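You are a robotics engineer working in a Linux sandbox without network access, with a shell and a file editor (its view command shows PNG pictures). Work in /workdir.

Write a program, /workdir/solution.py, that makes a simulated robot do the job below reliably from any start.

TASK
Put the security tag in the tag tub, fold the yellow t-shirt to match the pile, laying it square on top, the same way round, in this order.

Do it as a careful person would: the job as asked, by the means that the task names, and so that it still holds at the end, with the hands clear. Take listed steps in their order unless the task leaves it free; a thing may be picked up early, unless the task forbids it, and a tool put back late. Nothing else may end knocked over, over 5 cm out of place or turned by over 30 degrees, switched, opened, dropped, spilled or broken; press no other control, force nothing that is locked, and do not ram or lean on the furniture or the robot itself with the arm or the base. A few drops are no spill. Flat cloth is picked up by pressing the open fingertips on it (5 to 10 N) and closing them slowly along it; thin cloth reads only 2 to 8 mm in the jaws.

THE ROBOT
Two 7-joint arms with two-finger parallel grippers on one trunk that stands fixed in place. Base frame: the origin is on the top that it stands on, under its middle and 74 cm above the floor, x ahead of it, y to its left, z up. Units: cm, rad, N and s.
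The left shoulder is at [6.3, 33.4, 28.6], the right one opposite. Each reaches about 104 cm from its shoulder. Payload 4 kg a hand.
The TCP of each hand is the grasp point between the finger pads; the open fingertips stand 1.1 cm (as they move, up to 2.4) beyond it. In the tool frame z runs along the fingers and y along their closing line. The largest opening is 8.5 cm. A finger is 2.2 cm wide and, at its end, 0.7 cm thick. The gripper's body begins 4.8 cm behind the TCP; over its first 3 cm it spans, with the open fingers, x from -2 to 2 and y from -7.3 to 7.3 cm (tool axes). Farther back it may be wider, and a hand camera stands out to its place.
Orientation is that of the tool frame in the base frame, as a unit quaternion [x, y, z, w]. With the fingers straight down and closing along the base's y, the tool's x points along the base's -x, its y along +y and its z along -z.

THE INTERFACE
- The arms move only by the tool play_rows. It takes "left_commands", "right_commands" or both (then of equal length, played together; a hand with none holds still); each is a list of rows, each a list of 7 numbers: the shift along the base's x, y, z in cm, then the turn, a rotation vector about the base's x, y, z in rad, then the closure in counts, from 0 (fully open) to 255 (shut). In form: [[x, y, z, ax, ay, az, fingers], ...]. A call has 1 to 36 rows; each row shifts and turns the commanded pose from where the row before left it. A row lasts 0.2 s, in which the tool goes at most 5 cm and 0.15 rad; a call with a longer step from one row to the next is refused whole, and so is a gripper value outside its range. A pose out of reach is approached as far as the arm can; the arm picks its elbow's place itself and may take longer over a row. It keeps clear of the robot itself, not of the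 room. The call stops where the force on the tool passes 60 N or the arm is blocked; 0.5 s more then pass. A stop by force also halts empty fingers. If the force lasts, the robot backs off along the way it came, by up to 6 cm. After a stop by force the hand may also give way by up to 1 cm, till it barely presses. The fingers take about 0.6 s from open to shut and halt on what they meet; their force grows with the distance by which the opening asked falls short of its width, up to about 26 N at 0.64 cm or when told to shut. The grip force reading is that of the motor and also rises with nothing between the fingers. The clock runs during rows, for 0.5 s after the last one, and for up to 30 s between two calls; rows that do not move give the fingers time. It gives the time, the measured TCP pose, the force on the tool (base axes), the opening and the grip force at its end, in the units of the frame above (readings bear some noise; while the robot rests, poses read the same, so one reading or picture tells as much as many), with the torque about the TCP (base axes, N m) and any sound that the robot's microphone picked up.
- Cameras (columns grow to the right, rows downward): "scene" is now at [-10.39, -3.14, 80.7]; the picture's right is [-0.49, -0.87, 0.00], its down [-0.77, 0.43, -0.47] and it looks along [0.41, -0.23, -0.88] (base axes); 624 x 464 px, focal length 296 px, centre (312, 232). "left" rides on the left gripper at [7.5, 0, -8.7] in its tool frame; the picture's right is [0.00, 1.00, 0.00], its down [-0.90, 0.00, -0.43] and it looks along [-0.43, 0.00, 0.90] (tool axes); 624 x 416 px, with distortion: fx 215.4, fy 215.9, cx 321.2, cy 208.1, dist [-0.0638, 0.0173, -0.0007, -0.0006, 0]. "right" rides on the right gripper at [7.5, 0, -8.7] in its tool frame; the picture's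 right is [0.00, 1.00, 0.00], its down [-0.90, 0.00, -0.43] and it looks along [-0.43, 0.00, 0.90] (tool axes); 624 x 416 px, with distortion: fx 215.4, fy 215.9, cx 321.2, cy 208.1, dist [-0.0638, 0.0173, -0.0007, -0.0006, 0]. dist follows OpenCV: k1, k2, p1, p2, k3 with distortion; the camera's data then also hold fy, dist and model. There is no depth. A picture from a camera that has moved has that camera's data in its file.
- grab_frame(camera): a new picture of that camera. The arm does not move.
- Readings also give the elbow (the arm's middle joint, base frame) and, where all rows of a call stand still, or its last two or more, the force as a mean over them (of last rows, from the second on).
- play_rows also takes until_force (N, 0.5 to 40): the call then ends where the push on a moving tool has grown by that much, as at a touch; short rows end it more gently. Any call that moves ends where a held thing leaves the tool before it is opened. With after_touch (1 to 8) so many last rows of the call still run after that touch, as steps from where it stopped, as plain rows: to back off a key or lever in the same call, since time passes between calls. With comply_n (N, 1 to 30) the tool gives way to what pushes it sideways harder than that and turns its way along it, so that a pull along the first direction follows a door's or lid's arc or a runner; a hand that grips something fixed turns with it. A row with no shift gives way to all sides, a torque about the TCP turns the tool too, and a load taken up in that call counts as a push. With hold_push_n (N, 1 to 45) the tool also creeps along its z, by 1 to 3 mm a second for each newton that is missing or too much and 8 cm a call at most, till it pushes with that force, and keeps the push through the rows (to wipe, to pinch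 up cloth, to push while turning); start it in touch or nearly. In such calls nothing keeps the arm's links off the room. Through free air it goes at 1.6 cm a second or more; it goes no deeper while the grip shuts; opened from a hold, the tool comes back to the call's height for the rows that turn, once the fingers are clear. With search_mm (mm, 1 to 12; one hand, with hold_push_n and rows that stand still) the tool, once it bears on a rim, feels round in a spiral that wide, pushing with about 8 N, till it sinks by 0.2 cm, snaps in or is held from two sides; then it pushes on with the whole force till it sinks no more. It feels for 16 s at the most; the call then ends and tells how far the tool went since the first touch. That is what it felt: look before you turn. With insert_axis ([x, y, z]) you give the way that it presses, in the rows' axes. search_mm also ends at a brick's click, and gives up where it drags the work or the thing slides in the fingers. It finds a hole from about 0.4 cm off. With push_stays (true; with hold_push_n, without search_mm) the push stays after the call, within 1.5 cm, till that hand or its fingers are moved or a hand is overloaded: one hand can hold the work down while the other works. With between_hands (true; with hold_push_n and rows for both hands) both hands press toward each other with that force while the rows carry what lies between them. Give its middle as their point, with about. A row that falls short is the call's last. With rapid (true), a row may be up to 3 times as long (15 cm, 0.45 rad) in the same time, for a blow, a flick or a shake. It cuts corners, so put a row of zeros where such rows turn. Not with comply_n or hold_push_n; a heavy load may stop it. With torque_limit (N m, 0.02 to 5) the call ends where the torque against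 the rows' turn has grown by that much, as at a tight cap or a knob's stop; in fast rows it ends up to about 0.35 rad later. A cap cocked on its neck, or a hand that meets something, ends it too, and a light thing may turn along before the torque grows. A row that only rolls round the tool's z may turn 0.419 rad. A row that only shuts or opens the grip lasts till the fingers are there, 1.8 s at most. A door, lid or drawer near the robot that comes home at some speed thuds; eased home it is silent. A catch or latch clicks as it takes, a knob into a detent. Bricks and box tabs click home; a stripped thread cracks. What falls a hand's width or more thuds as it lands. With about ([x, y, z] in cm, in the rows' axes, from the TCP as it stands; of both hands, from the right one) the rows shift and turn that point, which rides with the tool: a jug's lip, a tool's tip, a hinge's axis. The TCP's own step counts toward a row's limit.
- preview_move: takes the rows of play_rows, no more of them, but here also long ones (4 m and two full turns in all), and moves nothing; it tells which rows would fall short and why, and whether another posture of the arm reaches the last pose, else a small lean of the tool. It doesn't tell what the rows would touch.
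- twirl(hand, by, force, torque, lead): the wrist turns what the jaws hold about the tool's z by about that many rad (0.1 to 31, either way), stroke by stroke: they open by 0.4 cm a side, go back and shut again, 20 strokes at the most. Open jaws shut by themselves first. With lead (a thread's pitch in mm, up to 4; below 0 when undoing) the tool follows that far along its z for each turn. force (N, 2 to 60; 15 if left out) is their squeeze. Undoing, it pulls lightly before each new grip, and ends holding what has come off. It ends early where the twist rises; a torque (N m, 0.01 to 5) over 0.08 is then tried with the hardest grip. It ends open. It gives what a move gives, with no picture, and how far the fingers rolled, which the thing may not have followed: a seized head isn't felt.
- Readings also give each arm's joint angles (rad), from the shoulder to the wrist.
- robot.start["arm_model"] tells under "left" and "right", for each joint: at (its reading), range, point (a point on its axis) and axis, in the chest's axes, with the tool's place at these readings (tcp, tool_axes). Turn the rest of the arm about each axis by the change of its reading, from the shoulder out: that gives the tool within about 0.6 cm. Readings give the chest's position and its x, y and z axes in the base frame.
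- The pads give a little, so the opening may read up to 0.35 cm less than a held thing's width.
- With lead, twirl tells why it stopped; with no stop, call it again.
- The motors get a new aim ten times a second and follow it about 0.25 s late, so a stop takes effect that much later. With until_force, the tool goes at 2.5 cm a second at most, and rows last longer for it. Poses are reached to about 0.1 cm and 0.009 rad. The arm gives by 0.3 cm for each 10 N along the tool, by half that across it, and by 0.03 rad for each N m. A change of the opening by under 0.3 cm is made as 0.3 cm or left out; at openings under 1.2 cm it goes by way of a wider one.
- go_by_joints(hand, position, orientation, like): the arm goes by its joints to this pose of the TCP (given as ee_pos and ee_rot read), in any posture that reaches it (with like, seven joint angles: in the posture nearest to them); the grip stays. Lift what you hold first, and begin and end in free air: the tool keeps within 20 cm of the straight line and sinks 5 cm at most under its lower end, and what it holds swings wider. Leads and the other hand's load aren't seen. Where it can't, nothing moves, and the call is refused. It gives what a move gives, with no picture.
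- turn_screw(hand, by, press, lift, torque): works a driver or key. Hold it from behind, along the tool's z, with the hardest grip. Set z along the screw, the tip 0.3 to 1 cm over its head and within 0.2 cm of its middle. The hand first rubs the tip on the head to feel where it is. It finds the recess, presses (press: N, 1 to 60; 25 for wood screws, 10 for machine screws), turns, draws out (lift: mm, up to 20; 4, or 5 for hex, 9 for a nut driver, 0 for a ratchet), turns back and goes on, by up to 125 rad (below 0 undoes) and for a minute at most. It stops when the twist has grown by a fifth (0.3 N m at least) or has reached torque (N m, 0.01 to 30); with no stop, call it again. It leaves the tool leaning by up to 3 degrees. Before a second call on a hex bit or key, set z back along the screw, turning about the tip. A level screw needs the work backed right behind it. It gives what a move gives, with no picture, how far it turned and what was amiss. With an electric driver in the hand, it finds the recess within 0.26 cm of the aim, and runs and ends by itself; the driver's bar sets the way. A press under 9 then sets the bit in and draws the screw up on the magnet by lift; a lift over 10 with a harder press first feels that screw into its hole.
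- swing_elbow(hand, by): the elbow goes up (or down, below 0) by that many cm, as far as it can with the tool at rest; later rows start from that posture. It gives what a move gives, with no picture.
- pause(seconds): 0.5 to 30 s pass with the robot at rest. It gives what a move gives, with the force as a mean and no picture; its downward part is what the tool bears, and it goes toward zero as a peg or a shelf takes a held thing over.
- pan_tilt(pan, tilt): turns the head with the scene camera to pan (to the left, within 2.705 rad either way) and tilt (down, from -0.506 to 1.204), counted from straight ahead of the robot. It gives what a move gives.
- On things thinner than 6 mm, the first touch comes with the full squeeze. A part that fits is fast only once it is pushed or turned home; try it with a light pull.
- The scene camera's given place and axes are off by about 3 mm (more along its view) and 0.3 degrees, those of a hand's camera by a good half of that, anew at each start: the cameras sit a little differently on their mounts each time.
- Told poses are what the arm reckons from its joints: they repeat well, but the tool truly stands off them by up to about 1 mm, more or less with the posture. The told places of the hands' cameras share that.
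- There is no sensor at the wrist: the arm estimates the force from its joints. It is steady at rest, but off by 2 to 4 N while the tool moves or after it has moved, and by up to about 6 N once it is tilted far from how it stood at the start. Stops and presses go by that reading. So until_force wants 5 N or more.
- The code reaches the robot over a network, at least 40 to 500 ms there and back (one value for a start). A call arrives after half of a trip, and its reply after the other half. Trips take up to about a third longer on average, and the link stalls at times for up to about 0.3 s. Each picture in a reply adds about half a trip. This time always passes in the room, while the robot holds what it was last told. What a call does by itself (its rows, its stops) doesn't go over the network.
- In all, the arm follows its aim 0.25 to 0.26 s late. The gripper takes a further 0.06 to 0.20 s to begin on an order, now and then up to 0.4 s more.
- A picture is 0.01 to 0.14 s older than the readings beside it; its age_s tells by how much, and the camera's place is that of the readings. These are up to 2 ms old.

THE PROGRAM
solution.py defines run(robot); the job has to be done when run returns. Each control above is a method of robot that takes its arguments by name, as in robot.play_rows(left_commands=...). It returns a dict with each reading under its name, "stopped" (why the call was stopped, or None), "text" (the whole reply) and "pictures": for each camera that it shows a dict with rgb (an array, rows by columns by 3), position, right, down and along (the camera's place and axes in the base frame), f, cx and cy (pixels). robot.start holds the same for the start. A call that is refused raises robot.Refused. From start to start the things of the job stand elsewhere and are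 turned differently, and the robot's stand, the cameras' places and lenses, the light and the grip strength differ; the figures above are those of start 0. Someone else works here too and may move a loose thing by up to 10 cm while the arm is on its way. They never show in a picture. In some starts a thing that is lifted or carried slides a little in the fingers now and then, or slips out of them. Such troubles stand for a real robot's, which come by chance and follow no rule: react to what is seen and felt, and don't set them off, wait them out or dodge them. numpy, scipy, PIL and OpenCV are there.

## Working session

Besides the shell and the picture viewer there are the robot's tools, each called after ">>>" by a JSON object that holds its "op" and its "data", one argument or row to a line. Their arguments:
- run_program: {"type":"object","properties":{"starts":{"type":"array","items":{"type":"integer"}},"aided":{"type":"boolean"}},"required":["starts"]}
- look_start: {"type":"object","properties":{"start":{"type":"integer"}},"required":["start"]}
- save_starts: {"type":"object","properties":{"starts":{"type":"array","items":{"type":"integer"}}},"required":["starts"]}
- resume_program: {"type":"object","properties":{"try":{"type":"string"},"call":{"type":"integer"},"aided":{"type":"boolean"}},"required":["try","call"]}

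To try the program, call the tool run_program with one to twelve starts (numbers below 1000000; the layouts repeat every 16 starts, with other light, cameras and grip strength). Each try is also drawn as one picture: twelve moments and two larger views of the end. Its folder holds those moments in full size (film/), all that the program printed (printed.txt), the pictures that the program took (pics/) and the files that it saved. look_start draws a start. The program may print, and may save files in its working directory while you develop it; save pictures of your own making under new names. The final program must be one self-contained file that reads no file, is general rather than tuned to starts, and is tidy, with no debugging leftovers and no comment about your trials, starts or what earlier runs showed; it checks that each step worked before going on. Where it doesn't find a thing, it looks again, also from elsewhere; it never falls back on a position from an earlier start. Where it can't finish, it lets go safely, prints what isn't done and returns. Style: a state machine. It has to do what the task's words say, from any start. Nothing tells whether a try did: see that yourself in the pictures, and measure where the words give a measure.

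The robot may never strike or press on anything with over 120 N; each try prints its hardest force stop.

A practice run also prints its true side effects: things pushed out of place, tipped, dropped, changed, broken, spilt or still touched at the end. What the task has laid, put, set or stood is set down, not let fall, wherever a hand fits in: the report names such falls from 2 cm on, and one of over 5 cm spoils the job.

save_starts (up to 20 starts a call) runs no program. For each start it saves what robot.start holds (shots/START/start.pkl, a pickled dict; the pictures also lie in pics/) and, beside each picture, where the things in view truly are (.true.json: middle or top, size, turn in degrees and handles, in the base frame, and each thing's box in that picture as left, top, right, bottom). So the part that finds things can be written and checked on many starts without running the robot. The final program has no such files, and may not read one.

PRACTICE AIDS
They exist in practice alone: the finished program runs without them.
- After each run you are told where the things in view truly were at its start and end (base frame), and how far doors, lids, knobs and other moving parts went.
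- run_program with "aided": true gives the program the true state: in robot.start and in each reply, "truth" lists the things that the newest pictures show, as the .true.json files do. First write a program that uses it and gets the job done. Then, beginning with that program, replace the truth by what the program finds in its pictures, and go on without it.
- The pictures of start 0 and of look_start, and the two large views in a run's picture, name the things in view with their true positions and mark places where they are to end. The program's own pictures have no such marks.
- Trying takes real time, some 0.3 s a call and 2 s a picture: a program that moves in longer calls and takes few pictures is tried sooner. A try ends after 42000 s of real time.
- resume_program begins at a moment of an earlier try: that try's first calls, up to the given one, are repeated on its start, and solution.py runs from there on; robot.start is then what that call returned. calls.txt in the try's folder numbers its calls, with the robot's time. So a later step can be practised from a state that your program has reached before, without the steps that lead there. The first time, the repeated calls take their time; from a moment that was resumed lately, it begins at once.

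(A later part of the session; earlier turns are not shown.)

```bash
cd /workdir; sed -n 1,300p src/c_job.py
```

```text
# ---------------------------------------------------------------- the job

class Job:
    """A state machine: each state does one step, checks it and names the next state."""

    TRIES = 5                   # of any one state
    RESTART = {'take_tag': 'survey', 'place_tag': 'survey', 'take_other_sleeve': 'take_sleeve', 'spread': 'take_sleeve',
               'lay_flat': 'take_sleeve', 'hang': 'take_sleeve', 'lay_on_pile': 'take_sleeve'}
    LANE = 22.0                 # room that the spread shirt needs to either side
    CUFF = 19.5                 # from the shirt's middle to a pinch on its stretched sleeve
    FOLD = 8.7                  # from the shirt's middle to its folded side
    SLEEVE_LEVEL = 6.0          # how far below the collar a folded sleeve is put down
    HOLD = 5.2                  # from the shirt's middle to a pinch on its shoulder
    BITE = 5.0                  # how deep that pinch reaches
    SPLAY = (26.0, 18.0)        # outward lean of the far and the near hand in it
    ROLL = 10.0                 # further outward lean that closes the hanging flaps
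    HEM_AT = 7.0                # where the hem is put down, from the pile's middle toward its collar
    COLLAR_AT = 8.0             # where the shoulder pinches are put down

    def __init__(self, robot):
        self.robot, self.arms = robot, Arms(robot)
        self.tries = Counter()
        self.tag = self.tub = self.pile = self.home = self.lane_y = None
        self.scene_shifts = []
        self.head_tag = self.head_tub = self.tag_hand = None
        self.decoys = np.zeros(CELLS.shape[:2], bool)
        self.setbacks = Counter()
        self.tag_done = self.shirt_done = False

    def run(self):
        state = 'survey'
        while state:
            self.tries[state] += 1
            if self.tries[state] > self.TRIES:
                state = self.give_up(state)
                continue
            try:
                state = getattr(self, state)()
            except (Trouble, self.robot.Refused) as trouble:
                print(f'{state}: {trouble}')
                state = self.recover(state)
        self.report()

    # -------- helpers

    def scene(self, height=0.5):
        """The head camera's view, shifted to agree with the hand cameras."""
        picture = dict(self.arms.call('grab_frame', camera='scene')['pictures']['scene'])
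        if self.scene_shifts:
            picture['position'] = np.array(picture['position']) + (*np.mean(self.scene_shifts, 0), 0)
        return View(picture, height)

    def compare(self, from_head, from_hand):
        if from_head and from_head.misfit < 0.7 and norm(from_hand.centre - from_head.centre) < 1.8:
            self.scene_shifts.append(from_hand.centre - from_head.centre)

    def park(self, *hands):
        """Takes empty hands out of the camera's way, to the sides."""
        self.arms.travel({hand: To((40, 58 * SIDE[hand], 28), yaw=195 if hand == 'left' else 165, lean=(0, 0))
                          for hand in hands or HANDS})

    def look_at(self, hand, spot, height=0.0, distance=40.0):
        """The view of a hand's camera onto a spot, past the fingers, from the side away from the shoulder."""
        bearing = np.clip(heading(spot - SHOULDER[hand][:2]), -55, 55)
        leans = -np.array([0, 5, -5, 10, -10, 15, -20, 20, -30, 25, 30, 35, 40])[:, None] * unit(bearing)
        tips = np.array([*spot, height]) - orientation(bearing + 180, leans).apply(
            CAMERA + distance * np.array([-0.21, 0, 0.98]))
        best = np.argmin([strain(hand, tip, lean[None], roomy=True)[0] for tip, lean in zip(tips, leans)])
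        self.arms.travel({hand: To(tips[best], yaw=bearing + 180, lean=leans[best])})
        return self.arms.look(hand, height)

    def pinch(self, grips, opening=5.0):
        """Presses the open fingertips on the cloth and shuts them along it. grips: hand -> (xy, yaw, lean)."""
        approach, closing = {}, {}
        for hand, (spot, yaw, wish) in grips.items():
            lean = reachable_lean(hand, (*spot, 0), wish, stiff=yaw + 90)
            axis = finger_axis(lean)
            rest = np.array([*spot, 1.1 * abs(axis[:2] @ unit(yaw)) - 0.05])
            skew = abs(axis[:2] @ unit(yaw + 90))

            def at(width, lift=0.0):
                return rest + axis * shortening(width) + (0, 0, lift + skew * (width / 2 + 0.7))

            approach[hand] = To(at(opening), z=15, yaw=yaw, lean=lean, opening=opening)
            closing[hand] = [To(at(opening, 2.5), lean=lean, exact=True), To(at(opening, 1.0), exact=True),
                             To(at(opening), exact=True)]
            for i, width in enumerate(np.linspace(opening, 0, 6)[1:]):
                wiggle = (*(0.06 * (-1) ** i * unit(yaw)), 0)
                closing[hand].append(To(at(width) + wiggle, opening=width, exact=True))
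            closing[hand].append(To(by=(0, 0, 0.15), exact=True))
        self.arms.travel(approach)
        self.arms.move(closing, least=[1, 1, 2, 1, 1, 1, 1, 1, 2])
        return self.holding(*grips)

    def holding(self, *hands):
        return all(self.arms.state[hand][6] == 255 and self.arms.opening(hand) > 0.09 for hand in hands or HANDS)

    def let_go(self, ways, sweep=1.0):
        """Opens the pinches and lifts the fingers off the cloth. ways: hand -> level way to draw off."""
        self.arms.move({hand: [To(by=(*(0.3 * way), 0.3), opening=2.6, exact=True),
                               To(by=(*(sweep * way), 1.5), exact=True),
                               To(by=(*way, 7), lean=self.arms.lean(hand))] for hand, way in ways.items()},
                       least=[3, 2, 2])

    def lane_spot(self, across, down):
        """A place in the lane, counted from where the collar is to lie."""
        return np.array([self.collar_x, self.lane_y + across]) - down * self.ahead

    def shirt(self, view):
        mask = find_shirt(view, self.pile)
        if mask is None:
            raise Trouble('the shirt is not to be seen')
        return mask

    # -------- finding the things

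    def lookouts(self, first='left'):
        """Views of the table from the hands, one after the other."""
        for x, y in ((20, 55), (18, 15), (36, 30), (4, 55)):
            for hand in (first, OTHER[first]):
                yield self.look_at(hand, np.array([x, y * SIDE[hand]]), distance=46)
                self.park(hand)

    def survey(self):
        """Finds the tag and the tub."""
        self.park()
        self.arms.call('pan_tilt', pan=0.0, tilt=1.15)
        scene = self.scene(0.0)
        self.edge = front_edge(scene, 0.0)
        self.tag = self.head_tag = find_tag(scene, ~self.decoys)
        self.tub = self.head_tub = find_tub(scene)
        if not self.tag and self.tub and tub_holds_tag(scene):
            return 'check_tag'
        views = self.lookouts()
        while not (self.tag and self.tub and self.tub.misfit < 2):
            view = next(views, None)
            if view is None:
                break
            self.tag = self.tag or find_tag(view, ~self.decoys)
            self.tub = best_of([self.tub, find_tub(view)])
        if not self.tub:
            return 'survey'
        self.park()
        return 'take_tag' if self.tag else 'check_tag'

    # -------- the tag

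    def plan_tag(self, hand, about=None):
        """Cost, yaw, lean and opening of the best grip on the tag: by its sides, or else by its ends."""
        plans = []
        for turn, extra, opening in ((0, 0, 5.0), (180, 0, 5.0), (90, 35, 8.2), (270, 35, 8.2)):
            if about is None or abs(wrap(self.tag.yaw + turn - about)) <= 45:
                cost, yaw, lean = plan_grip(hand, (*self.tag.centre, 0.5), [self.tag.yaw + turn],
                                            [(self.tub.centre, 7.0, TUB_SHAPE[1])])
                plans.append((cost + extra, yaw, lean, opening))
        return min(plans, key=lambda plan: plan[0])

    def plan_tub(self, hand):
        return plan_grip(hand, (*self.tub.centre, 1.5), self.tub.yaw + np.arange(0, 360, 45))

    def take_tag(self):
        """Grips the tag low on its sides."""
        hand = self.tag_hand = min(HANDS, key=lambda h: self.plan_tag(h)[0] + self.plan_tub(h)[0] + self.setbacks[h])
        self.setbacks[hand] += 25
        for _ in range(4):
            _, yaw, lean, opening = self.plan_tag(hand)
            self.arms.travel({hand: To(self.tag.centre - 6 * finger_axis(lean)[:2], z=15, yaw=yaw, lean=lean,
                                       opening=opening)})
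            seen = find_tag(self.arms.look(hand), near(self.tag.centre, 14))
            if seen is None:
                self.decoys = near(self.tag.centre, 4)
                return 'survey'
            moved, self.tag = norm(seen.centre - self.tag.centre), seen
            if moved < 2.5:
                break
        self.compare(self.head_tag, self.tag)
        _, yaw, lean, opening = self.plan_tag(hand, self.arms.yaw(hand))
        axis = finger_axis(lean)

        def at(width):
            lowest = 1.1 * abs(axis[:2] @ unit(yaw)) + (width / 2 + 0.7) * abs(axis[:2] @ unit(yaw + 90))
            return np.array([*(self.tag.centre + 0.6 * axis[:2]), 0.25 + lowest]) + axis * shortening(width)

        self.arms.go(hand, To(at(opening) - 3 * axis + (0, 0, 3), yaw=yaw, lean=lean, opening=opening, exact=True),
                     To(at(opening), exact=True), To(at(opening - 1.8), opening=opening - 1.8, exact=True),
                     To(exact=True), To(opening=0, exact=True), To(exact=True), least=[1, 3, 3, 1, 2, 2])
        self.tag_width = self.arms.opening(hand)
        if not 1.2 < self.tag_width < 6.2:
            self.arms.go(hand, To(opening=opening, exact=True), To(z=15), least=[3, 1])
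            return 'survey'
        self.arms.go(hand, To(by=-3 * axis + (0, 0, 3), exact=True), To(z=15))
        return 'place_tag'

    def place_tag(self):
        """Lowers the tag till it touches the tub's bottom, and lets go."""
        hand = self.tag_hand
        for _ in range(4):
            _, yaw, lean = self.plan_tub(hand)
            self.arms.travel({hand: To(self.tub.centre, z=17, yaw=yaw, lean=lean)})
            if self.arms.opening(hand) < 1.0:
                return 'survey'
            seen = find_tub(self.arms.look(hand))
            if seen is None or seen.misfit > 1.5:
                seen = best_of([seen, find_tub(self.look_at(hand, self.tub.centre)), find_tub(self.scene(0.0))])
            if seen is None:
                raise Trouble('the tub is not to be seen')
            moved, self.tub = norm(seen.centre - self.tub.centre), seen
            if moved < 2.5 and norm(self.arms.tip(hand)[:2] - seen.centre) < 3:
                break
        else:
            return 'place_tag'
        self.compare(self.head_tub, self.tub)
        axis = finger_axis(lean)
        tip = np.array([*(self.tub.centre + 2.2 * axis[:2]), 0.8])
        out = axis / axis[2] * (0.5, 0.5, 1)
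        self.arms.go(hand, To(tip + 7 * out, lean=lean, exact=True), To(tip, z=4.0, exact=True))
        self.arms.go(hand, To(tip, exact=True), step=0.5, until_force=7)
        self.arms.go(hand, To(by=(0, 0, 0.3), opening=self.tag_width + 1.4, exact=True),
                     To(by=8 * out, exact=True), To(z=19), least=[4, 3, 1])
        return 'check_tag'

    def check_tag(self):
        """Looks into the tub."""
        hand = self.tag_hand or min(HANDS, key=lambda h: self.plan_tub(h)[0])
        above = norm(self.arms.tip(hand)[:2] - self.tub.centre) < 6
        self.tag_done = ((above and tub_holds_tag(self.arms.look(hand)))
                         or tub_holds_tag(self.look_at(hand, self.tub.centre, distance=32)))
        self.park(hand)
        return 'plan_lane' if self.tag_done else 'survey'

    # -------- the pile

    def look_at_pile(self):
        """Measures the pile from above."""
        for distance in (42, 48, 54):
            seen = find_pile(self.look_at(self.near, self.pile.centre, distance=distance))
            if seen:
                moved, self.pile = norm(seen.centre - self.pile.centre), seen
                if seen.misfit < 0.9 and moved < 6:
                    return
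        raise Trouble('the pile is not to be seen')

    def plan_lane(self):
        """Chooses the strip of table between tub and pile in which the shirt is laid out face down."""
        self.pile = find_pile(self.scene(0.0))
        views = self.lookouts('left' if self.tub.centre[1] < 0 else 'right')
        while not (self.pile and self.pile.misfit < 0.9):
            view = next(views, None)
            if view is None:
                return 'plan_lane'
            self.pile = find_pile(view)
        side = np.sign(self.pile.centre[1] - self.tub.centre[1])
        self.near, self.far = HANDS if side > 0 else HANDS[::-1]
        self.park()
        self.ahead = np.array([-np.sign(unit(self.pile.yaw)[0]), 0.0])
        self.first = 'left' if self.ahead[0] > 0 else 'right'
        self.collar_x = min(self.edge - 2.0, 41.0) if self.ahead[0] > 0 else 29.0
        low = side * self.tub.centre[1] + 7.0 + self.LANE
        high = side * self.pile.centre[1] - 11.0 - self.LANE
        self.lane_y = side * (np.clip(0.0, low, high) if low < high else (low + high) / 2)
        return 'take_sleeve'

    def push_pile(self, way, distance):
        """Slides the pile along one of its own axes, with the open fingertips against its lowest shirt."""
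        if abs(distance) < 0.8:
            return
        hand, way, distance = self.near, way * np.sign(distance), abs(distance)
        half = (PILE_LENGTH if abs(way @ unit(self.pile.yaw)) > 0.7 else PILE_WIDTH) / 2
        touch = self.pile.centre - (half + 0.8) * way
        yaw = easier_yaw(hand, (*(touch + way * distance / 2), 1), heading(way))

        def at(travel, lift=0.0):
            spot = touch + travel * way
            lean = reachable_lean(hand, (*spot, 1), 6 * way, stiff=heading(way))
            sideways = abs(finger_axis(lean)[:2] @ unit(yaw + 90))
            return To((*spot, 0.1 + 3.7 * sideways + lift), yaw=yaw, lean=lean, opening=6.0, exact=True)

        self.arms.travel({hand: at(-4.5, 15)})
        self.arms.go(hand, at(-4.5, 6), at(-3.5))
        travels = np.linspace(-1.5, distance, int(distance // 3) + 2)
        self.arms.go(hand, *(at(travel) for travel in travels), step=1.5)
        self.arms.go(hand, at(distance - 3.5), at(distance - 4.5, 8), To(z=15))
        self.pile.centre = self.pile.centre + distance * way

    def fetch_pile(self):
        """Slides the pile to where both hands reach it, unless it lies there already."""
        self.look_at_pile()
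        if self.home is None:
            self.home = Box(self.pile.centre.copy(), self.pile.yaw, 0.0)
        x, y = self.pile.centre
        side = SIDE[self.near]
        if x < 24 or side * y > 47:
            goal = np.array([30.0, side * min(side * y, max(43.0, side * self.lane_y + 32))])
            along, across = unit(self.pile.yaw), unit(self.pile.yaw + 90)
            for way in (along, across):
                if abs((goal - self.pile.centre) @ way) > 2.5:
                    self.push_pile(way, (goal - self.pile.centre) @ way)
            self.look_at_pile()
        self.park(self.near)
        return 'take_shoulders'
```

```bash
cd /workdir; sed -n 300,570p src/c_job.py
```

```text
        return 'take_shoulders'

    def return_pile(self):
        """Slides the pile back to where it lay."""
        if self.home and norm(self.home.centre - self.pile.centre) > 2.0:
            for turn in (90, 0):
                way = unit(self.home.yaw + turn)
                self.push_pile(way, (self.home.centre - self.pile.centre) @ way)
            self.look_at(self.near, self.pile.centre, PILE_TOP)
        return 'finish'

    # -------- spreading the shirt

    def take_sleeve(self):
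        """Pinches the cuff that sticks out of the heap."""
        hand = self.first
        ends = find_ends(self.shirt(self.scene()))
        if not ends:
            return 'take_sleeve'
        tip, inward = ends[0]
        spot = tip + 1.2 * unit(inward)
        self.turn = wrap(self.trailing() + 85 - inward)
        wanted = 195 + wrap(2 * (inward + 15 + self.turn - 195)) / 2 - self.turn
        plans = [plan_grip(hand, (*spot, 0.5), [wanted + slack]) for slack in range(-45, 46, 15)]
        _, yaw, lean = min(plans, key=lambda plan: plan[0] + 0.6 * abs(plan[1] - wanted))
        if self.pinch({hand: (spot, yaw, lean)}):
            return 'take_other_sleeve'
        self.let_go({hand: -unit(inward)})
        self.park(hand)
        return 'take_sleeve'

    def trailing(self):
        """The heading from the hand that holds the first sleeve toward the other one."""
        return -90.0 * SIDE[self.first]

    def take_other_sleeve(self):
        """Hangs the shirt by its cuff, trails it on the table and pinches the cuff at the far end."""
        hand, other, side = self.first, OTHER[self.first], SIDE[self.first]
        x, y = 30.0, self.lane_y
        start = self.arms.tip(hand)
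        self.arms.go(hand, To(start + (max(18 - start[0], 0) / 2 + 2, 0, 22)),
                     To((x, y - 13 * side, 49.5), yaw=self.arms.yaw(hand) + self.turn, lean=(0, 0)), To(),
                     least=[5, 7, 5])
        if not self.holding(hand):
            raise Trouble('the sleeve slipped')
        self.arms.go(hand, *(To((x, y + across * side, z)) for across, z in ((-13, 44), (-5, 39.5), (5, 33.5), (17, 22.5))),
                     step=3.5)
        mask = self.shirt(self.scene())
        points = CELLS[mask]
        reach = points @ unit(self.trailing())
        outer = points[reach > reach.max() - 1.5].mean(0)
        inward = heading(CELLS[mask & near(outer, 5.0)].mean(0) - outer)
        spot = outer + 0.8 * unit(inward)
        yaw = easier_yaw(other, (*spot, 0), inward)
        if self.pinch({other: (spot, yaw, (0, 0))}):
            self.turn = wrap(self.trailing() + 180 - inward)
            return 'spread'
        self.let_go({other: -unit(inward)})
        self.park(other)
        self.turn = 0.0
        return 'take_other_sleeve'

    def spread(self):
        """Stretches the shirt between its cuffs and lays it down, hem first."""
        first, second = self.first, OTHER[self.first]
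        lifts = {first: 0.0, second: 6.5}

        def both(*points):
            return {hand: [To((*self.lane_spot(SIDE[hand] * half, down), z + share * lifts[hand]), lean=(0, 0))
                           for down, z, half, share in points] for hand in HANDS}

        paths = both((-1.5, 33.5, 20, 1), (-1.5, 33.5, 20, 1))
        for hand, z, half, turn in ((first, 31, 17, 0.0), (second, 20, 14, self.turn)):
            paths[hand].insert(0, To((31, self.lane_y + SIDE[hand] * half, z), lean=(0, 0)))
            yaw = self.arms.yaw(hand) + (turn if hand == second else -90)
            middle = middle_yaw(hand, paths[hand][1].at, np.zeros(2))
            paths[hand][1].yaw = middle + np.clip(wrap(yaw - middle), -100, 100)
        self.arms.move(paths, step=4, least=[1, 1, 3])
        if not self.holding():
            raise Trouble('a sleeve slipped')
        self.arms.move(both((-0.5, 27.5, 20, 1), (4.5, 23, 20, 1), (13, 18.5, 20, 1), (19, 13, 19, 0.8),
                            (21, 6.5, 16, 0.4), (21.5, 1.5, 14, 0)), step=3.5)
        self.let_go({hand: SIDE[hand] * ACROSS for hand in HANDS}, sweep=0.3)
        self.park()
        return 'take_hem'

    def take_hem(self):
        """Pinches both corners of the hem."""
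        points = CELLS[self.shirt(self.scene())]
        corners = {}
        for hand in HANDS:
            score = points @ (self.ahead + 0.8 * SIDE[hand] * ACROSS)
            corners[hand] = points[score > score.max() - 0.3].mean(0)
        hem = corners['left'] - corners['right']
        if not 25 < norm(hem) < 35:
            return 'take_sleeve'
        along = hem / norm(hem)
        outward = np.array([along[1], -along[0]]) * self.ahead[0]
        self.hem_half = norm(hem) / 2 - 1.3
        grips = {hand: (corners[hand] - 1.4 * SIDE[hand] * along - 0.8 * outward,
                        heading(SIDE[hand] * along), (0, 0)) for hand in HANDS}
        if self.pinch(grips):
            return 'lay_flat'
        self.let_go({hand: outward for hand in HANDS})
        self.park()
        return 'take_hem'

    def lay_flat(self):
        """Hangs the shirt by its hem and lays it face down, collar first; the rest is gathered behind."""
        def both(*points):
            return {hand: [To((*self.lane_spot(SIDE[hand] * self.hem_half, down), z),
                              yaw=180 - 90 * SIDE[hand], lean=-lean * self.ahead)
                           for down, z, lean in points] for hand in HANDS}

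        self.arms.move(both((11, 12, 0), (13, 32, 0), (9, 44, 0), (-3, 44, 0), (-3, 44, 0)), step=4,
                       least=[1, 1, 1, 1, 3])
        if not self.holding():
            raise Trouble('the hem slipped')
        self.arms.move(both((0, 42, 0), (2, 40.5, 0), (22, 20.5, 8), (26.5, 12.5, 20), (23, 7, 20), (26, 2, 20)),
                       step=[1.8, 1.8, 1.8, 3, 3, 3])
        self.let_go({hand: SIDE[hand] * 0.1 * ACROSS for hand in HANDS})
        self.park()
        return 'fold_sides'

    # -------- folding

    def fold_over(self, hand, outline, reach, level, makes_way=None):
        """Carries a pinch that is `reach` from the shirt's middle over to make the side fold."""
        side = SIDE[hand]
        start = self.arms.tip(hand)
        end = np.array([*outline.spot(side * (2 * self.FOLD + 1.1 - reach), level), 2.0])
        rise = 0.72 * (reach - self.FOLD)
        lean = 25 * side * ACROSS
        paths = {hand: [To(start + share * (end - start) + (0, 0, height * rise), lean=share * lean)
                        for share, height in ((0.12, 0.55), (0.35, 0.92), (0.6, 0.95), (0.85, 0.5), (1, 0))]}
        if makes_way:
            paths[makes_way] = [To(lean=share * lean) for share in (0.3, 0.6, 0.9)]
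        self.arms.move(paths, step=3)
        self.let_go({hand: -0.5 * side * ACROSS})

    def fold_sides(self):
        """Draws both sleeves out and folds each side over the back."""
        outline = Outline(self.shirt(self.scene()), self.ahead)
        cuffs = {hand: outline.extreme(SIDE[hand], 3, 17, slant=0.35) for hand in HANDS}
        grips = {hand: (outline.spot(SIDE[hand] * (out - 0.7), down + 1.0), 180, (0, 0))
                 for hand, (out, down) in cuffs.items()}
        if not self.pinch(grips, opening=4.0):
            self.let_go({hand: SIDE[hand] * ACROSS for hand in HANDS})
            self.park()
            return 'fold_sides'
        self.arms.move({hand: [To((*outline.spot(SIDE[hand] * self.CUFF, 8.0), 2.0), lean=(0, 0))] for hand in HANDS},
                       step=1.5, least=3)
        self.fold_over(self.near, outline, self.CUFF, self.SLEEVE_LEVEL, makes_way=self.far)
        self.park(self.near)
        self.fold_over(self.far, outline, self.CUFF, self.SLEEVE_LEVEL)
        self.park(self.far)
        return 'fetch_pile'

    def splay(self, hand, across, more=0.0):
        """The lean with which a hand keeps clear of the other one beside it."""
        return -SIDE[hand] * across * (self.SPLAY[hand == self.near] + more)

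    def take_shoulders(self):
        """Pinches each shoulder together with the flap that lies on it."""
        outline = Outline(self.shirt(self.scene()), self.ahead)
        self.hold_yaw = 180 + 90 * SIDE[self.near]
        grips = {}
        for hand in HANDS:
            across = SIDE[hand] * self.HOLD
            spot = outline.spot(across, (self.BITE - 1.2) / 2)
            grips[hand] = (spot, self.hold_yaw, self.splay(hand, ACROSS))
        if self.pinch(grips, opening=self.BITE + 1.2):
            return 'hang'
        self.let_go({hand: self.ahead for hand in HANDS})
        self.park()
        return 'take_shoulders'

    def carry(self, points, **settings):
        """Moves both shoulder pinches together. points: (middle, z, way across, further outward lean)."""
        self.arms.move({hand: [To((*(middle + SIDE[hand] * (self.HOLD + 0.1) * across), z),
                                  yaw=self.hold_yaw + wrap(heading(across) - 90), lean=self.splay(hand, across, more))
                               for middle, z, across, more in points] for hand in HANDS}, **settings)

    def hang(self):
        """Lifts the shirt by its shoulders till it hangs free."""
        middle = (self.arms.tip('left') + self.arms.tip('right'))[:2] / 2
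        self.carry([(middle - down * self.ahead, z, ACROSS, share * self.ROLL) for down, z, share in
                    ((2, 8, 0.3), (7, 20, 1), (10, 34, 1), (8, 47, 1), (8, 47, 1))], step=4, least=[1, 1, 1, 1, 3])
        if not self.holding():
            raise Trouble('a shoulder slipped')
        return 'lay_on_pile'

    def lay_on_pile(self):
        """Lays the lower half on the pile and turns the upper half over on it."""
        collar = unit(self.pile.yaw)
        across = unit(self.pile.yaw + 90) * np.sign(collar[0])
        middle = (self.arms.tip('left') + self.arms.tip('right'))[:2] / 2

        def over(*points):
            return [(self.pile.centre + along * collar, PILE_TOP + z, across, self.ROLL) for along, z in points]

        start = over((self.HEM_AT, 41))[0]
        self.carry([((middle + start[0]) / 2 + (4, 0), 47.5, ACROSS, self.ROLL), start, start], step=3.5,
                   least=[1, 1, 5])
        hem = self.HEM_AT
        self.carry(over((hem - 1, 38), (hem - 4, 35), (hem - 10, 29.5), (hem - 16, 24), (hem - 17.5, 21.5)), step=2.2)
        end = self.COLLAR_AT
        self.carry(over((end - 15, 19.5), (end - 10, 16), (end - 4.5, 10), (end - 1, 4.8), (end, 2.8)), step=2.2)
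        self.let_go({hand: collar for hand in HANDS})
        self.arms.move({hand: [To(by=(*(6 * SIDE[hand] * across), 6))] for hand in HANDS})
        self.park(self.far)
        return 'inspect'

    def inspect(self):
        """Measures the folded shirt from above."""
        self.look_at(self.near, self.pile.centre, PILE_TOP + 1.5, distance=34)
        self.shirt_done = True
        return 'return_pile'

    # -------- ending

    def put_down(self):
        """Lowers whatever the hands hold onto the table and lets go."""
        full = [hand for hand in HANDS if self.holding(hand)]
        try:
            if full:
                y = 0.0 if self.lane_y is None else self.lane_y
                high = {hand: self.arms.tip(hand)[2] > 12 for hand in full}
                self.arms.move({hand: [To((30, y + 10 * SIDE[hand] * (len(full) - 1)) if high[hand] else None),
                                       To(z=2.0, lean=(0, 0))] for hand in full}, step=3)
        finally:
            self.arms.move({hand: [To(opening=5.0, exact=True), To(by=(0, 0, 5), exact=True)] for hand in HANDS},
                           least=[3, 1])
        self.park()

    def recover(self, state):
        """Puts down what is held and names the state with which to begin again."""
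        if state == 'place_tag' and self.holding(self.tag_hand):
            return state
        try:
            self.put_down()
        except (Trouble, self.robot.Refused) as trouble:
            print(f'putting down: {trouble}')
        return self.RESTART.get(state, state)

    def give_up(self, state):
        print(f'{state}: no success in {self.TRIES} tries')
        if state == 'finish':
            return None
        self.recover('finish')
        return 'finish' if state == 'return_pile' else 'return_pile'

    def finish(self):
        self.park()

    def report(self):
        if not self.tag_done:
            print('Not done: the tag is not in the tub.')
        if not self.shirt_done:
            print('Not done: the shirt does not lie neatly folded on the pile.')


def run(robot):
    Job(robot).run()
```

```bash
cd /workdir; cat sur/cloth.py sur/lib.py sur/t4.py sur/t5.py; cat dev/spy.py mk.sh dev/d1.py dev/d2.py dev/mkvar.py | cut -c1-400
```

```text
"""My own coarse single-sheet model of the shirt, for comparing fold sequences offline."""
import numpy as np, cv2, time
from scipy.spatial import Delaunay
from scipy.spatial.transform import Rotation as R
HALF = [(0,0.6),(5.5,0),(6.2,1.2),(14.5,5),(21.3,9),(18.8,17.3),(15.75,16.5),(15.75,41.5),(0,41.5)]
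POLY = np.array(HALF[:-1]+[(-u,d) for u,d in HALF[-2:0:-1]])
def mesh(h):
    pts=[]
    for a,b in zip(POLY,np.roll(POLY,-1,0)):
        n=max(1,round(np.linalg.norm(b-a)/h)); pts+=[a+(b-a)*i/n for i in range(n)]
    P=POLY.astype(np.float32); rng=np.random.default_rng(0)
    for j,d in enumerate(np.arange(41.5,0,-h*0.866)):
        for u in (np.arange(-15,16)+0.5*(j%2))*h:
            if cv2.pointPolygonTest(P,(float(u),float(d)),True)>0.55*h: pts.append(np.array([u,d])+rng.normal(0,0.08*h,2))
    pts=np.array(pts); T=Delaunay(pts).simplices
    a,b,c=(pts[T[:,i]] for i in range(3)); ar=((b-a)[:,0]*(c-a)[:,1]-(b-a)[:,1]*(c-a)[:,0])/2
    keep=[abs(A)>0.2 and cv2.pointPolygonTest(P,tuple(map(float,pts[t].mean(0))),True)>0.1 for t,A in zip(T,ar)]
    T=T[keep]; ar=ar[keep]; T[ar<0]=T[ar<0][:,::-1]
    return pts,T
def unit(a): return np.array([np.cos(np.radians(a)),np.sin(np.radians(a))])
def rot(yaw,lean):
    l=np.radians(lean); return R.from_rotvec([l[1],-l[0],0])*R.from_euler('z',yaw,degrees=True)
import scipy.sparse as sp
from scipy.spatial import cKDTree
G=980.; DT=0.0006; SUB=10; TH=0.42
dot=lambda a,b: np.einsum('ij,ij->i',a,b)
class Cloth:
    def __init__(s,h=1.6,stiff=1.0,edge=200,pile=None,collar=(41,0),down=180,face=-1,mu=0.8,mut=0.7,z0=0):
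        s.uv,s.T=mesh(h); n=s.n=len(s.uv); s.edge=edge; s.pile=pile; s.face=face; s.mu=mu; s.mut=mut; s.h=h
        d=unit(down); a=np.array([-d[1],d[0]])*face
        s.x=np.c_[np.array(collar)+s.uv[:,1:]*d+s.uv[:,:1]*a,np.full(n,0.2+z0)]; s.v=np.zeros((n,3))
        E={}
        for t in s.T:
            for i in range(3): E.setdefault(tuple(sorted((t[i],t[(i+1)%3]))),[]).append(t[(i+2)%3])
        e=np.array(list(E)); m=len(e)
        s.D=sp.csr_matrix((np.tile([1.,-1],m),(np.repeat(np.arange(m),2),e.ravel())),(m,n)); s.Dt=s.D.T.tocsr()
        s.L=np.linalg.norm(s.D@s.uv,axis=1); s.k=2.6e5
        U=s.uv; cr=lambda a,b:abs(a[0]*b[1]-a[1]*b[0]); cot=lambda a,b:(a@b)/cr(a,b); r=[];c=[];v=[];k=0
        for (i,j),o in E.items():
            if len(o)<2: continue
            p,q=o; e0=U[j]-U[i]; c01=cot(e0,U[p]-U[i]); c02=cot(e0,U[q]-U[i]); c03=cot(-e0,U[p]-U[j]); c04=cot(-e0,U[q]-U[j])
            A=(cr(e0,U[p]-U[i])+cr(e0,U[q]-U[i]))/2; w=np.sqrt(1/A)
            r+=[k]*4; c+=[i,j,p,q]; v+=[w*(c03+c04),w*(c01+c02),-w*(c01+c03),-w*(c02+c04)]; k+=1
        K=sp.csr_matrix((v,(r,c)),(k,n)); s.Q=(K.T@K*(G*stiff**3/(0.866*h*h))).tocsr()
        s.cen=U[s.T].mean(1); s.slip=np.zeros((3,n,3))
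        s.hand={}; s.held={}; s.frames=[]; s.time=0
    def contacts(s):
        x,n,T=s.x,s.n,s.T; t=x[T]
        P=cKDTree(x).sparse_distance_matrix(cKDTree(t.mean(1)),0.95*s.h,output_type='ndarray'); i,j=P['i'],P['j']
        du=s.uv[i]-s.cen[j]; k=dot(du,du)>(1.3*s.h)**2; i,j=i[k],j[k]
        N=np.cross(t[:,1]-t[:,0],t[:,2]-t[:,0]); A=np.sqrt(dot(N,N)); N/=A[:,None]
        r=x[i]-t[j,0]; hgt=dot(r,N[j]); k=np.abs(hgt)<TH+0.3; i,j,r,hgt=i[k],j[k],r[k],hgt[k]
        g1=np.cross(t[:,2]-t[:,0],N)/A[:,None]; g2=np.cross(N,t[:,1]-t[:,0])/A[:,None]
        b1,b2=dot(r,g1[j]),dot(r,g2[j]); B=np.c_[1-b1-b2,b1,b2]; out=np.maximum(-B.min(1),0)
        k=out<0.2; i,j,hgt,B,out=i[k],j[k],hgt[k],B[k],out[k]
        VN=np.zeros((n,3)); np.add.at(VN,T.ravel(),np.repeat(N,3,0))
        nn=N[j]*np.sign(hgt)[:,None]; slot=(dot(nn,VN[i])>0).astype(int)
        o=np.argsort(np.abs(hgt)+2*out); _,f=np.unique((slot*n+i)[o],return_index=True); k=o[f]
        i,j,B,nn,slot=i[k],j[k],B[k],nn[k],slot[k]
        # table and pile
        best=np.full(n,9.); gn=np.zeros((n,3))
        for c,yaw,half in [((s.edge-200,0,-2),0,(200,200,2))]+([((*s.pile[:2],0),s.pile[2],(10.5,8.5,6.3))] if s.pile is not None else []):
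            M=R.from_euler('z',yaw,degrees=True).as_matrix(); q=(x-c)@M; dd=np.abs(q)-half+0.6; o=np.maximum(dd,0); dist=np.sqrt(dot(o,o))
            w=(o/np.maximum(dist,1e-9)[:,None]*np.sign(q))@M.T; w[dist==0]=(0,0,1); dist=dist-0.6; k=dist<best; best[k]=dist[k]; gn[k]=w[k]
        g=np.where(best<0.5)[0]; m=len(i)
        C=sp.csr_matrix((np.r_[np.c_[np.ones(m),-B].ravel(),np.ones(len(g))],np.r_[np.c_[i,T[j]].ravel(),g],np.r_[np.arange(m+1)*4,4*m+1+np.arange(len(g))]),(m+len(g),n))
        nn=np.r_[nn,gn[g]]; off=np.r_[np.full(m,TH),dot(x[g],gn[g])-best[g]+0.2]
        return C,nn,off,np.r_[slot,np.full(len(g),2)],np.r_[i,g],np.r_[np.full(m,s.mu),np.full(len(g),s.mut)],np.r_[np.full(m,7e4),np.full(len(g),3e5)]
    def step(s):
        C,nn,off,slot,ids,mu,kc=s.contacts(); Ct=C.T.tocsr(); u=s.slip[slot,ids]; x,v=s.x,s.v; u-=nn*dot(u,nn)[:,None]
        pins=[(i,(s.hand[h][:3]+rot(s.hand[h][3],s.hand[h][4:6]).apply(loc)-x[i])/(SUB*DT)) for h,(i,loc) in s.held.items()]
        for _ in range(SUB):
            y=x+v*0.0004; e=s.D@y; l=np.sqrt(dot(e,e))
            a=s.Dt@(e*(s.k*(s.L/l-1))[:,None])-s.Q@(x+v*0.002)
            cv=C@v; vn=dot(cv,nn); fn=np.maximum(kc*(off-dot(C@x,nn)),0); fn=np.maximum(fn-(fn>0)*vn*120,0)
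            vt=cv-nn*vn[:,None]; u+=vt*DT; u*=np.minimum(1,mu*fn/(kc*np.sqrt(dot(u,u))+1e-9))[:,None]
            a+=Ct@(nn*fn[:,None]-u*kc[:,None]); a[:,2]-=G
            v*=1-4*DT; v+=a*DT
            for i,w in pins: v[i]=w
            x+=v*DT
        s.slip[:]=0; s.slip[slot,ids]=u; s.time+=SUB*DT
    def at(s,u,d): return s.x[np.argmin(np.linalg.norm(s.uv-(u,d),axis=1))]
    def run(s,t,f=None):
        k=max(1,round(t/DT/SUB))
        for i in range(k):
            if f: f((i+1)/k)
            s.step()
    def pinch(s,grips,opening=5.0):
        """grips: hand -> (xy, yaw along the pads, lean)."""
        plans={}; x=s.x.copy(); taken=np.zeros(s.n,bool)
        for h,(p,yaw,*lean) in grips.items():
            p=np.array(p[:2],float); a=(x[:,:2]-p)@unit(yaw); c=(x[:,:2]-p)@unit(yaw+90)
            ids=np.where((np.abs(a)<1.25)&(np.abs(c)<opening/2+0.3)&(x[:,2]>-1))[0]
            base=x[ids,2].min()-0.2 if len(ids) else 0; base=6.3 if base>5.5 else 0
            lean=np.array(lean[0] if lean else (0,0),float)
            s.hand[h]=np.array([*p,base,yaw,*lean]); inv=rot(yaw,lean).inv()
            now=inv.apply(x[ids]-s.hand[h][:3]); lay=np.minimum(x[ids,2]-base,3)
            if not len(ids): print('pinch misses',h); continue
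            ang=np.clip(c[ids]/0.6,-1,1)
            goal=np.c_[a[ids],ang*(0.2+0.3*lay),0.2+np.maximum(opening/2-np.abs(c[ids]),0)+0.3*lay*(1-np.abs(ang))]
            s.held[h]=(ids,now); plans[h]=(now,goal)
        def f(k):
            for h,(now,goal) in plans.items():
                loc=now+(goal-now)*k; loc[:,2]=now[:,2]+(goal-now)[:,2]*np.sqrt(1-(1-k)**2); s.held[h]=(s.held[h][0],loc)
        s.run(0.6,f)
    def release(s,*hands,t=0.5):
        for h in hands or list(s.held): s.held.pop(h)
        s.run(t)
    def move(s,paths,v=20):
        """paths: hand -> [(x,y,z[,yaw[,lx,ly]])]"""
        for i in range(max(map(len,paths.values()))):
            A={h:s.hand[h].copy() for h in paths}; B={h:s.hand[h].copy() for h in paths}
            for h,p in paths.items():
                q=p[min(i,len(p)-1)]; B[h][:len(q)]=q
            t=max(max(np.linalg.norm((B[h]-A[h])[:3])/v,np.linalg.norm((B[h]-A[h])[3:])/60) for h in paths)
            def f(k):
                for h in paths: s.hand[h]=A[h]+(B[h]-A[h])*k
            s.run(t if t>1e-6 else 0.6,f)
    def snap(s,name=''):
        s.frames.append((name,s.x.copy(),[s.hand[h][:3].copy() for h in s.held],s.pile))
    def draw(s,x,tips,name,pile,size=300,half=27,view='top'):
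        c=(x.min(0)+x.max(0))/2; k=size/2/half
        B=np.array([[0,-1,0],[-1,0,0],[0,0,1.]]) if view=='top' else np.array([[0.6,-0.8,0],[-0.27,-0.2,-0.94],[-0.75,-0.57,0.34]])
        P=lambda q:((np.asarray(q)-c)@B.T)[...,:2]*k+size/2
        im=np.full((size,size,3),(150,130,110),np.uint8)
        for gx in range(-20,80,5):
            for gy in range(-80,81,5):
                if gx<=s.edge: cv2.circle(im,tuple(int(v) for v in P((gx,gy,0))),1,(255,255,255),-1)
        if pile is not None:
            q=[(*(np.array(pile[:2])+a*10.5*unit(pile[2])+b*8.5*unit(pile[2]+90)),6.3) for a,b in ((1,1),(1,-1),(-1,-1),(-1,1))]
            cv2.fillPoly(im,[P(q).astype(np.int32)],(90,90,200))
        t=x[s.T]; N=np.cross(t[:,1]-t[:,0],t[:,2]-t[:,0]); N/=np.linalg.norm(N,axis=1)[:,None]+1e-9
        uv=s.uv[s.T].mean(1)
        for i in np.argsort((t.mean(1)-c)@B[2]):
            front=(N[i]@B[2])<0; n=N[i]*np.sign(N[i]@B[2])
            col=np.array((40,200,245) if front else (120,190,200),float)
            if front and np.hypot(uv[i,0]/5,(uv[i,1]-13)/3)<1: col=np.array((200,150,40.))
            if uv[i,1]<2.2 and abs(uv[i,0])<5.5: col=np.array((40,90,230.))
            sh=0.5+0.5*max(0,n@(B[2]*0.8+B[0]*0.4-B[1]*0.45))
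            cv2.fillConvexPoly(im,(P(t[i])*16).astype(np.int32),tuple(col*sh),cv2.LINE_AA,4)
        for q in tips: cv2.circle(im,tuple(int(v) for v in P(q)),4,(0,0,0),-1)
        cv2.putText(im,f'{name} top{x[:,2].max():.1f}',(4,14),0,0.42,(0,0,255),1); return im
    def row(s,**k):
        return [s.draw(x,t,n,p,view='side' if x[:,2].max()>16 else 'top',**k) for n,x,t,p in s.frames]
def sheet(rows,out='/workdir/v/m.png'):
    n=max(map(len,rows)); cv2.imwrite(out,np.vstack([np.hstack(r+[r[0]*0]*(n-len(r))) for r in rows]))
import os; os.environ['OMP_NUM_THREADS']=os.environ['OPENBLAS_NUM_THREADS']='1'
from cloth import *
from multiprocessing import Pool
import copy, sys
LR=(('l',1),('r',-1))
def par(f,args,**k):
    with Pool(2) as p: rows=p.map(f,args,1)
    sheet(rows)
def hem_hang(c,x=44,half=14.4):
    a=c.at(0,41.5); c.pinch({h:((a[0]+0.8,s*half),90) for h,s in LR})
    c.move({h:[(a[0]+8,s*half,15),(x-12,s*half,35),(x,s*half,44),(x,s*half,44),(x,s*half,44)] for h,s in LR})
def fold_over(c,h,end,rise,lean,v=15):
    st=c.hand[h].copy(); end=np.array(end,float)
    c.move({h:[(*(st[:3]+k*(end-st[:3])+(0,0,g*rise)),st[3],*(k*np.array(lean))) for k,g in ((0.12,0.55),(0.35,0.92),(0.6,0.95),(0.85,0.5),(1,0))]},v)
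    c.release(h)
def score(c,pile=None):
    p=pile or c.pile; q=np.c_[(c.x[:,:2]-p[:2])@unit(p[2]),(c.x[:,:2]-p[:2])@unit(p[2]+90)]
    im=np.zeros((600,600),np.uint8)
    for t in q[c.T]: cv2.fillConvexPoly(im,((t+30)*10).astype(np.int32),1)
    lo,hi=q.min(0),q.max(0); ws=[im[:,int((lo[0]+k*(hi[0]-lo[0])+30)*10)].sum()/10 for k in (0.1,0.5,0.85)]
    n=(c.at(0,0.6)[:2]-p[:2])@unit(p[2]+90)
    return f'L{hi[0]-lo[0]:.1f} W{hi[1]-lo[1]:.1f} fill{im.sum()/100/np.prod(hi-lo):.2f} ws{np.round(ws,1).tolist()} mid{np.round((lo+hi)/2,1).tolist()} neck{n:.1f} top{c.x[:,2].max()-6.3:.1f}'
def edge_at(c,s,x,w=0.9):
    m=np.abs(c.x[:,0]-x)<w; return (s*c.x[m,1]).max()
from lib import *
def two(c,pts,v=12):
    """pts: (dx,dy,z[,lx,ly]) offsets from where the hands were pinched"""
    c.move({h:[(c.base[h][0]+q[0],c.base[h][1]+q[1],q[2],c.base[h][3],*(c.base[h][4:6]+(q[3:5] if len(q)>3 else 0))) for q in pts] for h in c.held},v)
def grab(c,g,o=5):
    c.pinch(g,o); c.base={h:c.hand[h].copy() for h in g}
def Z(a):
    stiff,mu=a
    c=Cloth(stiff=stiff,mu=mu,mut=mu,collar=(60,0))
    grab(c,{h:((60-4.6,s*11.5),90) for h,s in LR})
    two(c,[(-3,0,6),(-12,0,12),(-24,0,12),(-31,0,7),(-35,0,1.5)],20); c.release(); c.snap(f'Z{a}')
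    x0,x1=c.at(9,2.5)[0],c.x[:,0].max()
    grab(c,{'l':((x0+1.2,9),0),'r':((x1-1.2,9),0)})
    two(c,[(0,-2,8),(0,-6,20),(0,-8,38),(0,-8,38)],20); c.snap()
    mid=(c.x[:,0].min()+c.x[:,0].max())/2; c.pile=(mid,0,180)
    two(c,[(0,y-9,z+6.3) for y,z in ((4,31),(0,27),(-5,23.5),(-10,19.5),(-10,18.5))]); c.snap()
    two(c,[(0,y-9,z+6.3,0,l) for y,z,l in ((-4,17,-5),(2,13.5,-15),(7,7.5,-25),(9,2,-30))]); c.release(); c.snap()
    print('Z',a,score(c)); return c.row()
def J(a):
    stiff,mu=a
    c=Cloth(stiff=stiff,mu=mu,mut=mu,collar=(60,0),face=1)
    grab(c,{'l':((60-3.7,9),0),'r':((60-40.3,9),0)})
    two(c,[(0,-2,8),(0,-6,20),(0,-8,33),(0,-8,33)],20); c.snap(f'J{a}')
    two(c,[(0,y-9,z) for y,z in ((4,31),(0,27),(-5,23.5),(-10,19.5),(-10,18.5))]); c.snap()
    two(c,[(0,y-9,z,0,l) for y,z,l in ((-4,17,-5),(2,13.5,-15),(7,7.5,-25),(9,2,-30))]); c.release(); c.snap()
    x=c.at(0,21.5)[0]
    grab(c,{h:((x,s*(edge_at(c,s,x)-1.5)),90) for h,s in LR})
    two(c,[(0,0,31),(0,0,31)],15); c.snap()
    c.pile=(x,(c.hand['l'][1]+c.hand['r'][1])/2,0)
    two(c,[(q,0,z+6.3,l,0) for q,z,l in ((12,24,0),(11,21.5,5),(6,18.5,15),(0,13.5,25),(-6,7,35),(-9.5,2,40))]); c.release(); c.snap()
    print('J',a,score(c)); return c.row()
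def S(a):
    stiff,mu,end=a
    c=Cloth(stiff=stiff,mu=mu,mut=mu,collar=(60,0))
    for s in (1,-1):
        c.pinch({'l':((60-9.5,s*20),0),'r':((60-40.3,s*14.8),0)},4)
        st={h:c.hand[h].copy() for h in 'lr'}
        c.move({h:[(st[h][0],s*(9+(abs(st[h][1])-9)*np.cos(t)+0.4*t/3.14),1+(abs(st[h][1])-9)*0.9*np.sin(t),0,0,s*t*14) for t in np.linspace(0.5,3.14,6)] for h in 'lr'},12); c.release()
    c.snap(f'S{a}')
    x=c.x[:,0].min()
    grab(c,{h:((x+1.2,s*6.5),90) for h,s in LR})
    two(c,[(3,0,7),(11,0,14),(23,0,15,-10,0),(32,0,9,-25,0),(36,0,2.5,-35,0)],15); c.release(); c.snap()
    if end=='fold':
        x=c.x[:,0].min(); grab(c,{h:((x+1.5,s*7),90) for h,s in LR},6)
        two(c,[(2,0,8),(9,0,20),(11,0,31),(11,0,31)],15); c.snap(); c.pile=(x+1.5,0,180)
        two(c,[(-q,0,z+6.3,-l,0) for q,z,l in ((12,24,0),(11,21.5,5),(6,18.5,15),(0,13.5,25),(-6,7,35),(-9.3,2,40))]); c.release(); c.snap()
    else:
        x=c.at(6.5,2)[0]; grab(c,{h:((x-1.8,s*6.5),90) for h,s in LR},6)
        two(c,[(-2,0,8),(-9,0,20),(-11,0,31),(-11,0,31)],15); c.snap(); c.pile=(x-1.8,0,180)
        two(c,[(-q,0,z+6.3,l,0) for q,z,l in ((-11,24,0),(-11,19.5,5),(-6,16.5,15),(0,12,25),(5,6.5,35),(7.5,2,40))]); c.release(); c.snap()
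    print('S',a,score(c)); return c.row()
def f(a): return globals()[a[0]](a[1:])
if __name__=='__main__': par(f,[('Z',1.3,0.8),('Z',1.8,0.6),('J',1.3,0.8),('J',1.8,0.6),('S',1.5,0.7,'fold'),('S',1.5,0.7,'collar')])
from lib import *
PATHS={'now':[(44,44),(41,42),(39,40.5),(19,20.5),(14.5,12.5),(18,7),(15,2)],
 'drag':[(52,44),(48,39),(34,33),(18,24),(14,14),(18,7),(15,2)],
 'brush':[(52,44),(50,38.5),(40,36),(28,31),(16,23),(14,14),(18,7),(15,2)]}
def f(a):
    name,edge=a; row=[]
    for stiff,mu,seed in ((1.1,0.8,0),(1.2,0.8,1),(1.3,0.9,2),(1.4,0.7,3),(1.6,0.8,4),(1.2,0.6,5)):
        rng=np.random.default_rng(seed)
        c=Cloth(stiff=stiff,mu=mu,mut=mu,collar=(61.5,0)); P=PATHS[name]
        x=c.x.copy(); u=c.uv[:,0]; d=c.uv[:,1]
        cup=[rng.choice([-1,1,-1])*rng.uniform(2,6) for _ in range(2)]
        c.pinch({h:((20.8+rng.uniform(-.5,.5),s*14.4),90) for h,s in LR})
        half=14.4-rng.uniform(0,0.8)
        c.move({h:[(28,s*half,15),(40,s*half,35),(P[0][0],s*half,44)] for h,s in LR},30)
        c.v[:,0]+=np.where(u>0,cup[0],cup[1])*np.maximum(np.abs(u)-10,0)*1.5*(d<20); c.run(0.7); c.edge=edge
        c.move({h:[(x,s*half,z) for x,z in P[1:]] for h,s in LR},14); c.release(t=0.2); c.snap(f'{a}{stiff}'); row+=c.row(size=280)
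    return row
par(f,[('now',200),('drag',200),('brush',200),('now',43),('drag',43),('brush',43)])


# ======================= development only =======================
import time as _time, builtins as _b
def print(*a, **k):
    with open('log.txt', 'a') as f: _b.print(*a, **k, file=f)
class Spy:
    def __init__(s, robot):
        s.r = robot; s.start = robot.start; s.Refused = robot.Refused; s.n = 0; s.seen = {}; s.truth = {}; s.job = None; s.state = ''
        s.show(robot.start)
    def show(s, rep):
        boxes = []
        for th in rep.get('truth') or []:
            if 'own_corners' in th:
                txt = f"hem {th['own_corners'][:2]} slv {th['own_corners'][2:]} neck {th['neck']} top {th['top_z']} open {th['lies_open']}"; key = 'shirt'; s.truth['shirt'] = th
            elif 'folded' in th['name']: boxes.append(th); continue
            elif 'centre' in th and 'tag' in th['name']: txt = f"{th['centre']} {th['yaw']} tilt {th.get('tilt')}"; key = th['name']
            else: continue
            if s.seen.get(key) != txt: print('     ', key, txt)
            s.seen[key] = txt
        if boxes:
            boxes.sort(key=lambda t: -t['centre'][2]); txt = ' '.join(f"{t['centre'][:2]}{t['yaw']+90:.0f}" for t in boxes); s.truth['pile'] = boxes
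            if s.seen.get('pile') != txt: print('      pile', txt)
            s.seen['pile'] = txt
    def __getattr__(s, name):
        f = getattr(s.r, name)
        def call(**kw):
            t = _time.time(); s.n += 1
            try: rep = f(**kw)
            except s.Refused as e:
                print(f'#{s.n} REFUSED {name} {e}'); raise
            txt = []
            for h in HANDS:
                rows = kw.get(h+'_commands')
                if rows or kw.get('hand') == h:
                    yaw, lean = yaw_and_lean(Rotation.from_quat(rep[h+'_ee_rot'])); p = np.array(rep[h+'_ee_pos'])+TIP*finger_axis(lean)
                    err = ''
                    if rows:
                        e = norm(np.array(s.last[h+'_ee_pos'])+np.array(rows)[:, :3].sum(0)-rep[h+'_ee_pos']); err = f' n{len(rows)}'+(f' ERR{e:.1f}' if e > 0.7 else '')
                    txt.append(f"{h[0]} {np.round(p,1).tolist()} {yaw%360:.0f} {np.round(lean).astype(int).tolist()} F{norm(rep[h+'_force']):.0f} w{rep[h+'_grip_width']} q{np.round(rep[h+'_joint angles'],1).tolist()}{err}".replace(', ', ','))
            print(f"#{s.n} t={rep.get('t')} real={_time.time()-t:.0f}", name if name != 'play_rows' else '', kw.get('camera', ''), *txt)
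            if rep.get('stopped') or 'ERR' in ''.join(txt): print('      TEXT', str(rep.get('stopped')), ' | '.join(l for l in str(rep.get('text')).split('\n') if not l.startswith(('left_', 'right_', 't:', 'chest', 'head')))[:300])
            s.last = {**s.last, **rep}; s.show(rep)
            if name == 'grab_frame':
                import pickle
                p = rep['pictures'][kw['camera']]; tag = f"p{s.n:03d}_{s.state}"
                pickle.dump({**p, 'truth': rep.get('truth'), 'shift': np.mean(s.job.scene_shifts, 0) if s.job.scene_shifts and kw['camera'] == 'scene' else np.zeros(2), 'pile': s.job.pile and (s.job.pile.centre.copy(), s.job.pile.yaw), 'tips': {h: s.job.arms.tip(h) for h in HANDS}}, open(tag+'.pkl', 'wb'))
            return rep
        return call
STATES = [n for n, f in vars(Job).items() if callable(f) and f.__code__.co_argcount == 1 and n not in ('run', 'report', 'trailing', 'holding', 'park', 'look_at_pile', 'put_down')]
def spied(robot, cls, **params):
    spy = Spy(robot); spy.last = dict(robot.start); job = cls(spy); spy.job = job
    for k, v in params.items(): setattr(job, k, v)
    print('PARAMS', params)
    for n in STATES:
        def wrapped(f=getattr(job, n), n=n):
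            spy.state = n; print('==', n); return f()
        setattr(job, n, wrapped)
    try: job.run()
    except Exception:
        import traceback; print('CRASH', traceback.format_exc())
    return job
class Dev(Job):
    TRIES = 3
    def give_up(s, state):
        if not s.tag_done and s.tub and state in ('survey', 'take_tag', 'place_tag', 'check_tag'):
            print('TAG GIVEN UP'); s.recover('finish'); s.tag_done = True; return 'plan_lane'
        return Job.give_up(s, state)
    def fold_over(s, hand, *a, **k):
        if hand == s.far: s.scene()
        Job.fold_over(s, hand, *a, **k)
    def carry(s, *a, **k):
        Job.carry(s, *a, **k); s.scene()
def variant(robot, table):
    f = robot.start['pictures']['scene']['f']
    return table[min(table, key=lambda k: abs(k-f))]
#!/bin/bash
cd /workdir
cat src/a_base.py src/b_see.py src/c_job.py > solution.py
if [ -n "$1" ]; then cat dev/spy.py dev/$1.py >> solution.py; fi
class Dry(Job):
    fake = False
    def holding(s, *hands): return True if s.fake else Job.holding(s, *hands)
    def take_other_sleeve(s):
        s.fake = True
        return Job.take_other_sleeve(s)
    def shirt(s, view):
        if not s.fake: return Job.shirt(s, view)
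        st = s.robot.state; sd = SIDE[s.first]
        if st == 'take_other_sleeve': P = [(26, s.lane_y-sd*17), (34, s.lane_y-sd*17), (34, s.lane_y+sd*10), (26, s.lane_y+sd*10)]
        else:
            half = {'take_hem': [(15.5, 1), (15.5, 22)], 'fold_sides': [(5.5, 0), (14, 8), (19, 8.5), (19, 17), (15.5, 17), (15.5, 26)], 'take_shoulders': [(5.5, 0), (8.7, 2), (8.7, 26)]}[st]
            P = [s.lane_spot(*q) for q in half]+[s.lane_spot(-q[0], q[1]) for q in half[::-1]]
        m = np.zeros(CELLS.shape[:2], np.uint8); cv2.fillPoly(m, [np.round((np.array(P)-CELLS[0,0])/CELL).astype(np.int32)[:, ::-1]], 1)
        return m > 0
def run(robot): spied(robot, Dry)
TABLE = {313.5: {}, 319.6: {'FOLD': 8.0, 'SLEEVE_LEVEL': 4.0, 'BITE': 6.0}, 280.8: {'SLEEVE_LEVEL': 8.0, 'BITE': 7.0, 'ROLL': 0.0}, 270.3: {'FOLD': 8.0, 'HOLD': 6.2, 'ROLL': 20.0}, 295.2: {}, 295.0: {'FOLD': 8.0, 'SLEEVE_LEVEL': 4.0, 'BITE': 6.0}, 275.9: {'SLEEVE_LEVEL': 8.0, 'BITE': 7.0, 'ROLL': 0.0}, 294.5: {'FOLD': 8.0, 'HOLD': 6.2, 'ROLL': 20.0}, 238.8: {}, 294.0: {'FOLD': 8.0, 'SLEEVE_LEVEL':
def run(robot): spied(robot, Dev, **variant(robot, TABLE))
# usage: mkvar.py name "start:dict(...)" ... ; writes a table keyed by scene focal length
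import sys, pickle
def table(pairs):
    out = {}
    for s, d in pairs:
        f = pickle.load(open(f'/workdir/shots/{s}/start.pkl','rb'))['pictures']['scene']['f']
        assert all(abs(f-g) > 1e-4 for g in out), s
        out[float(f)] = d
    return out
```

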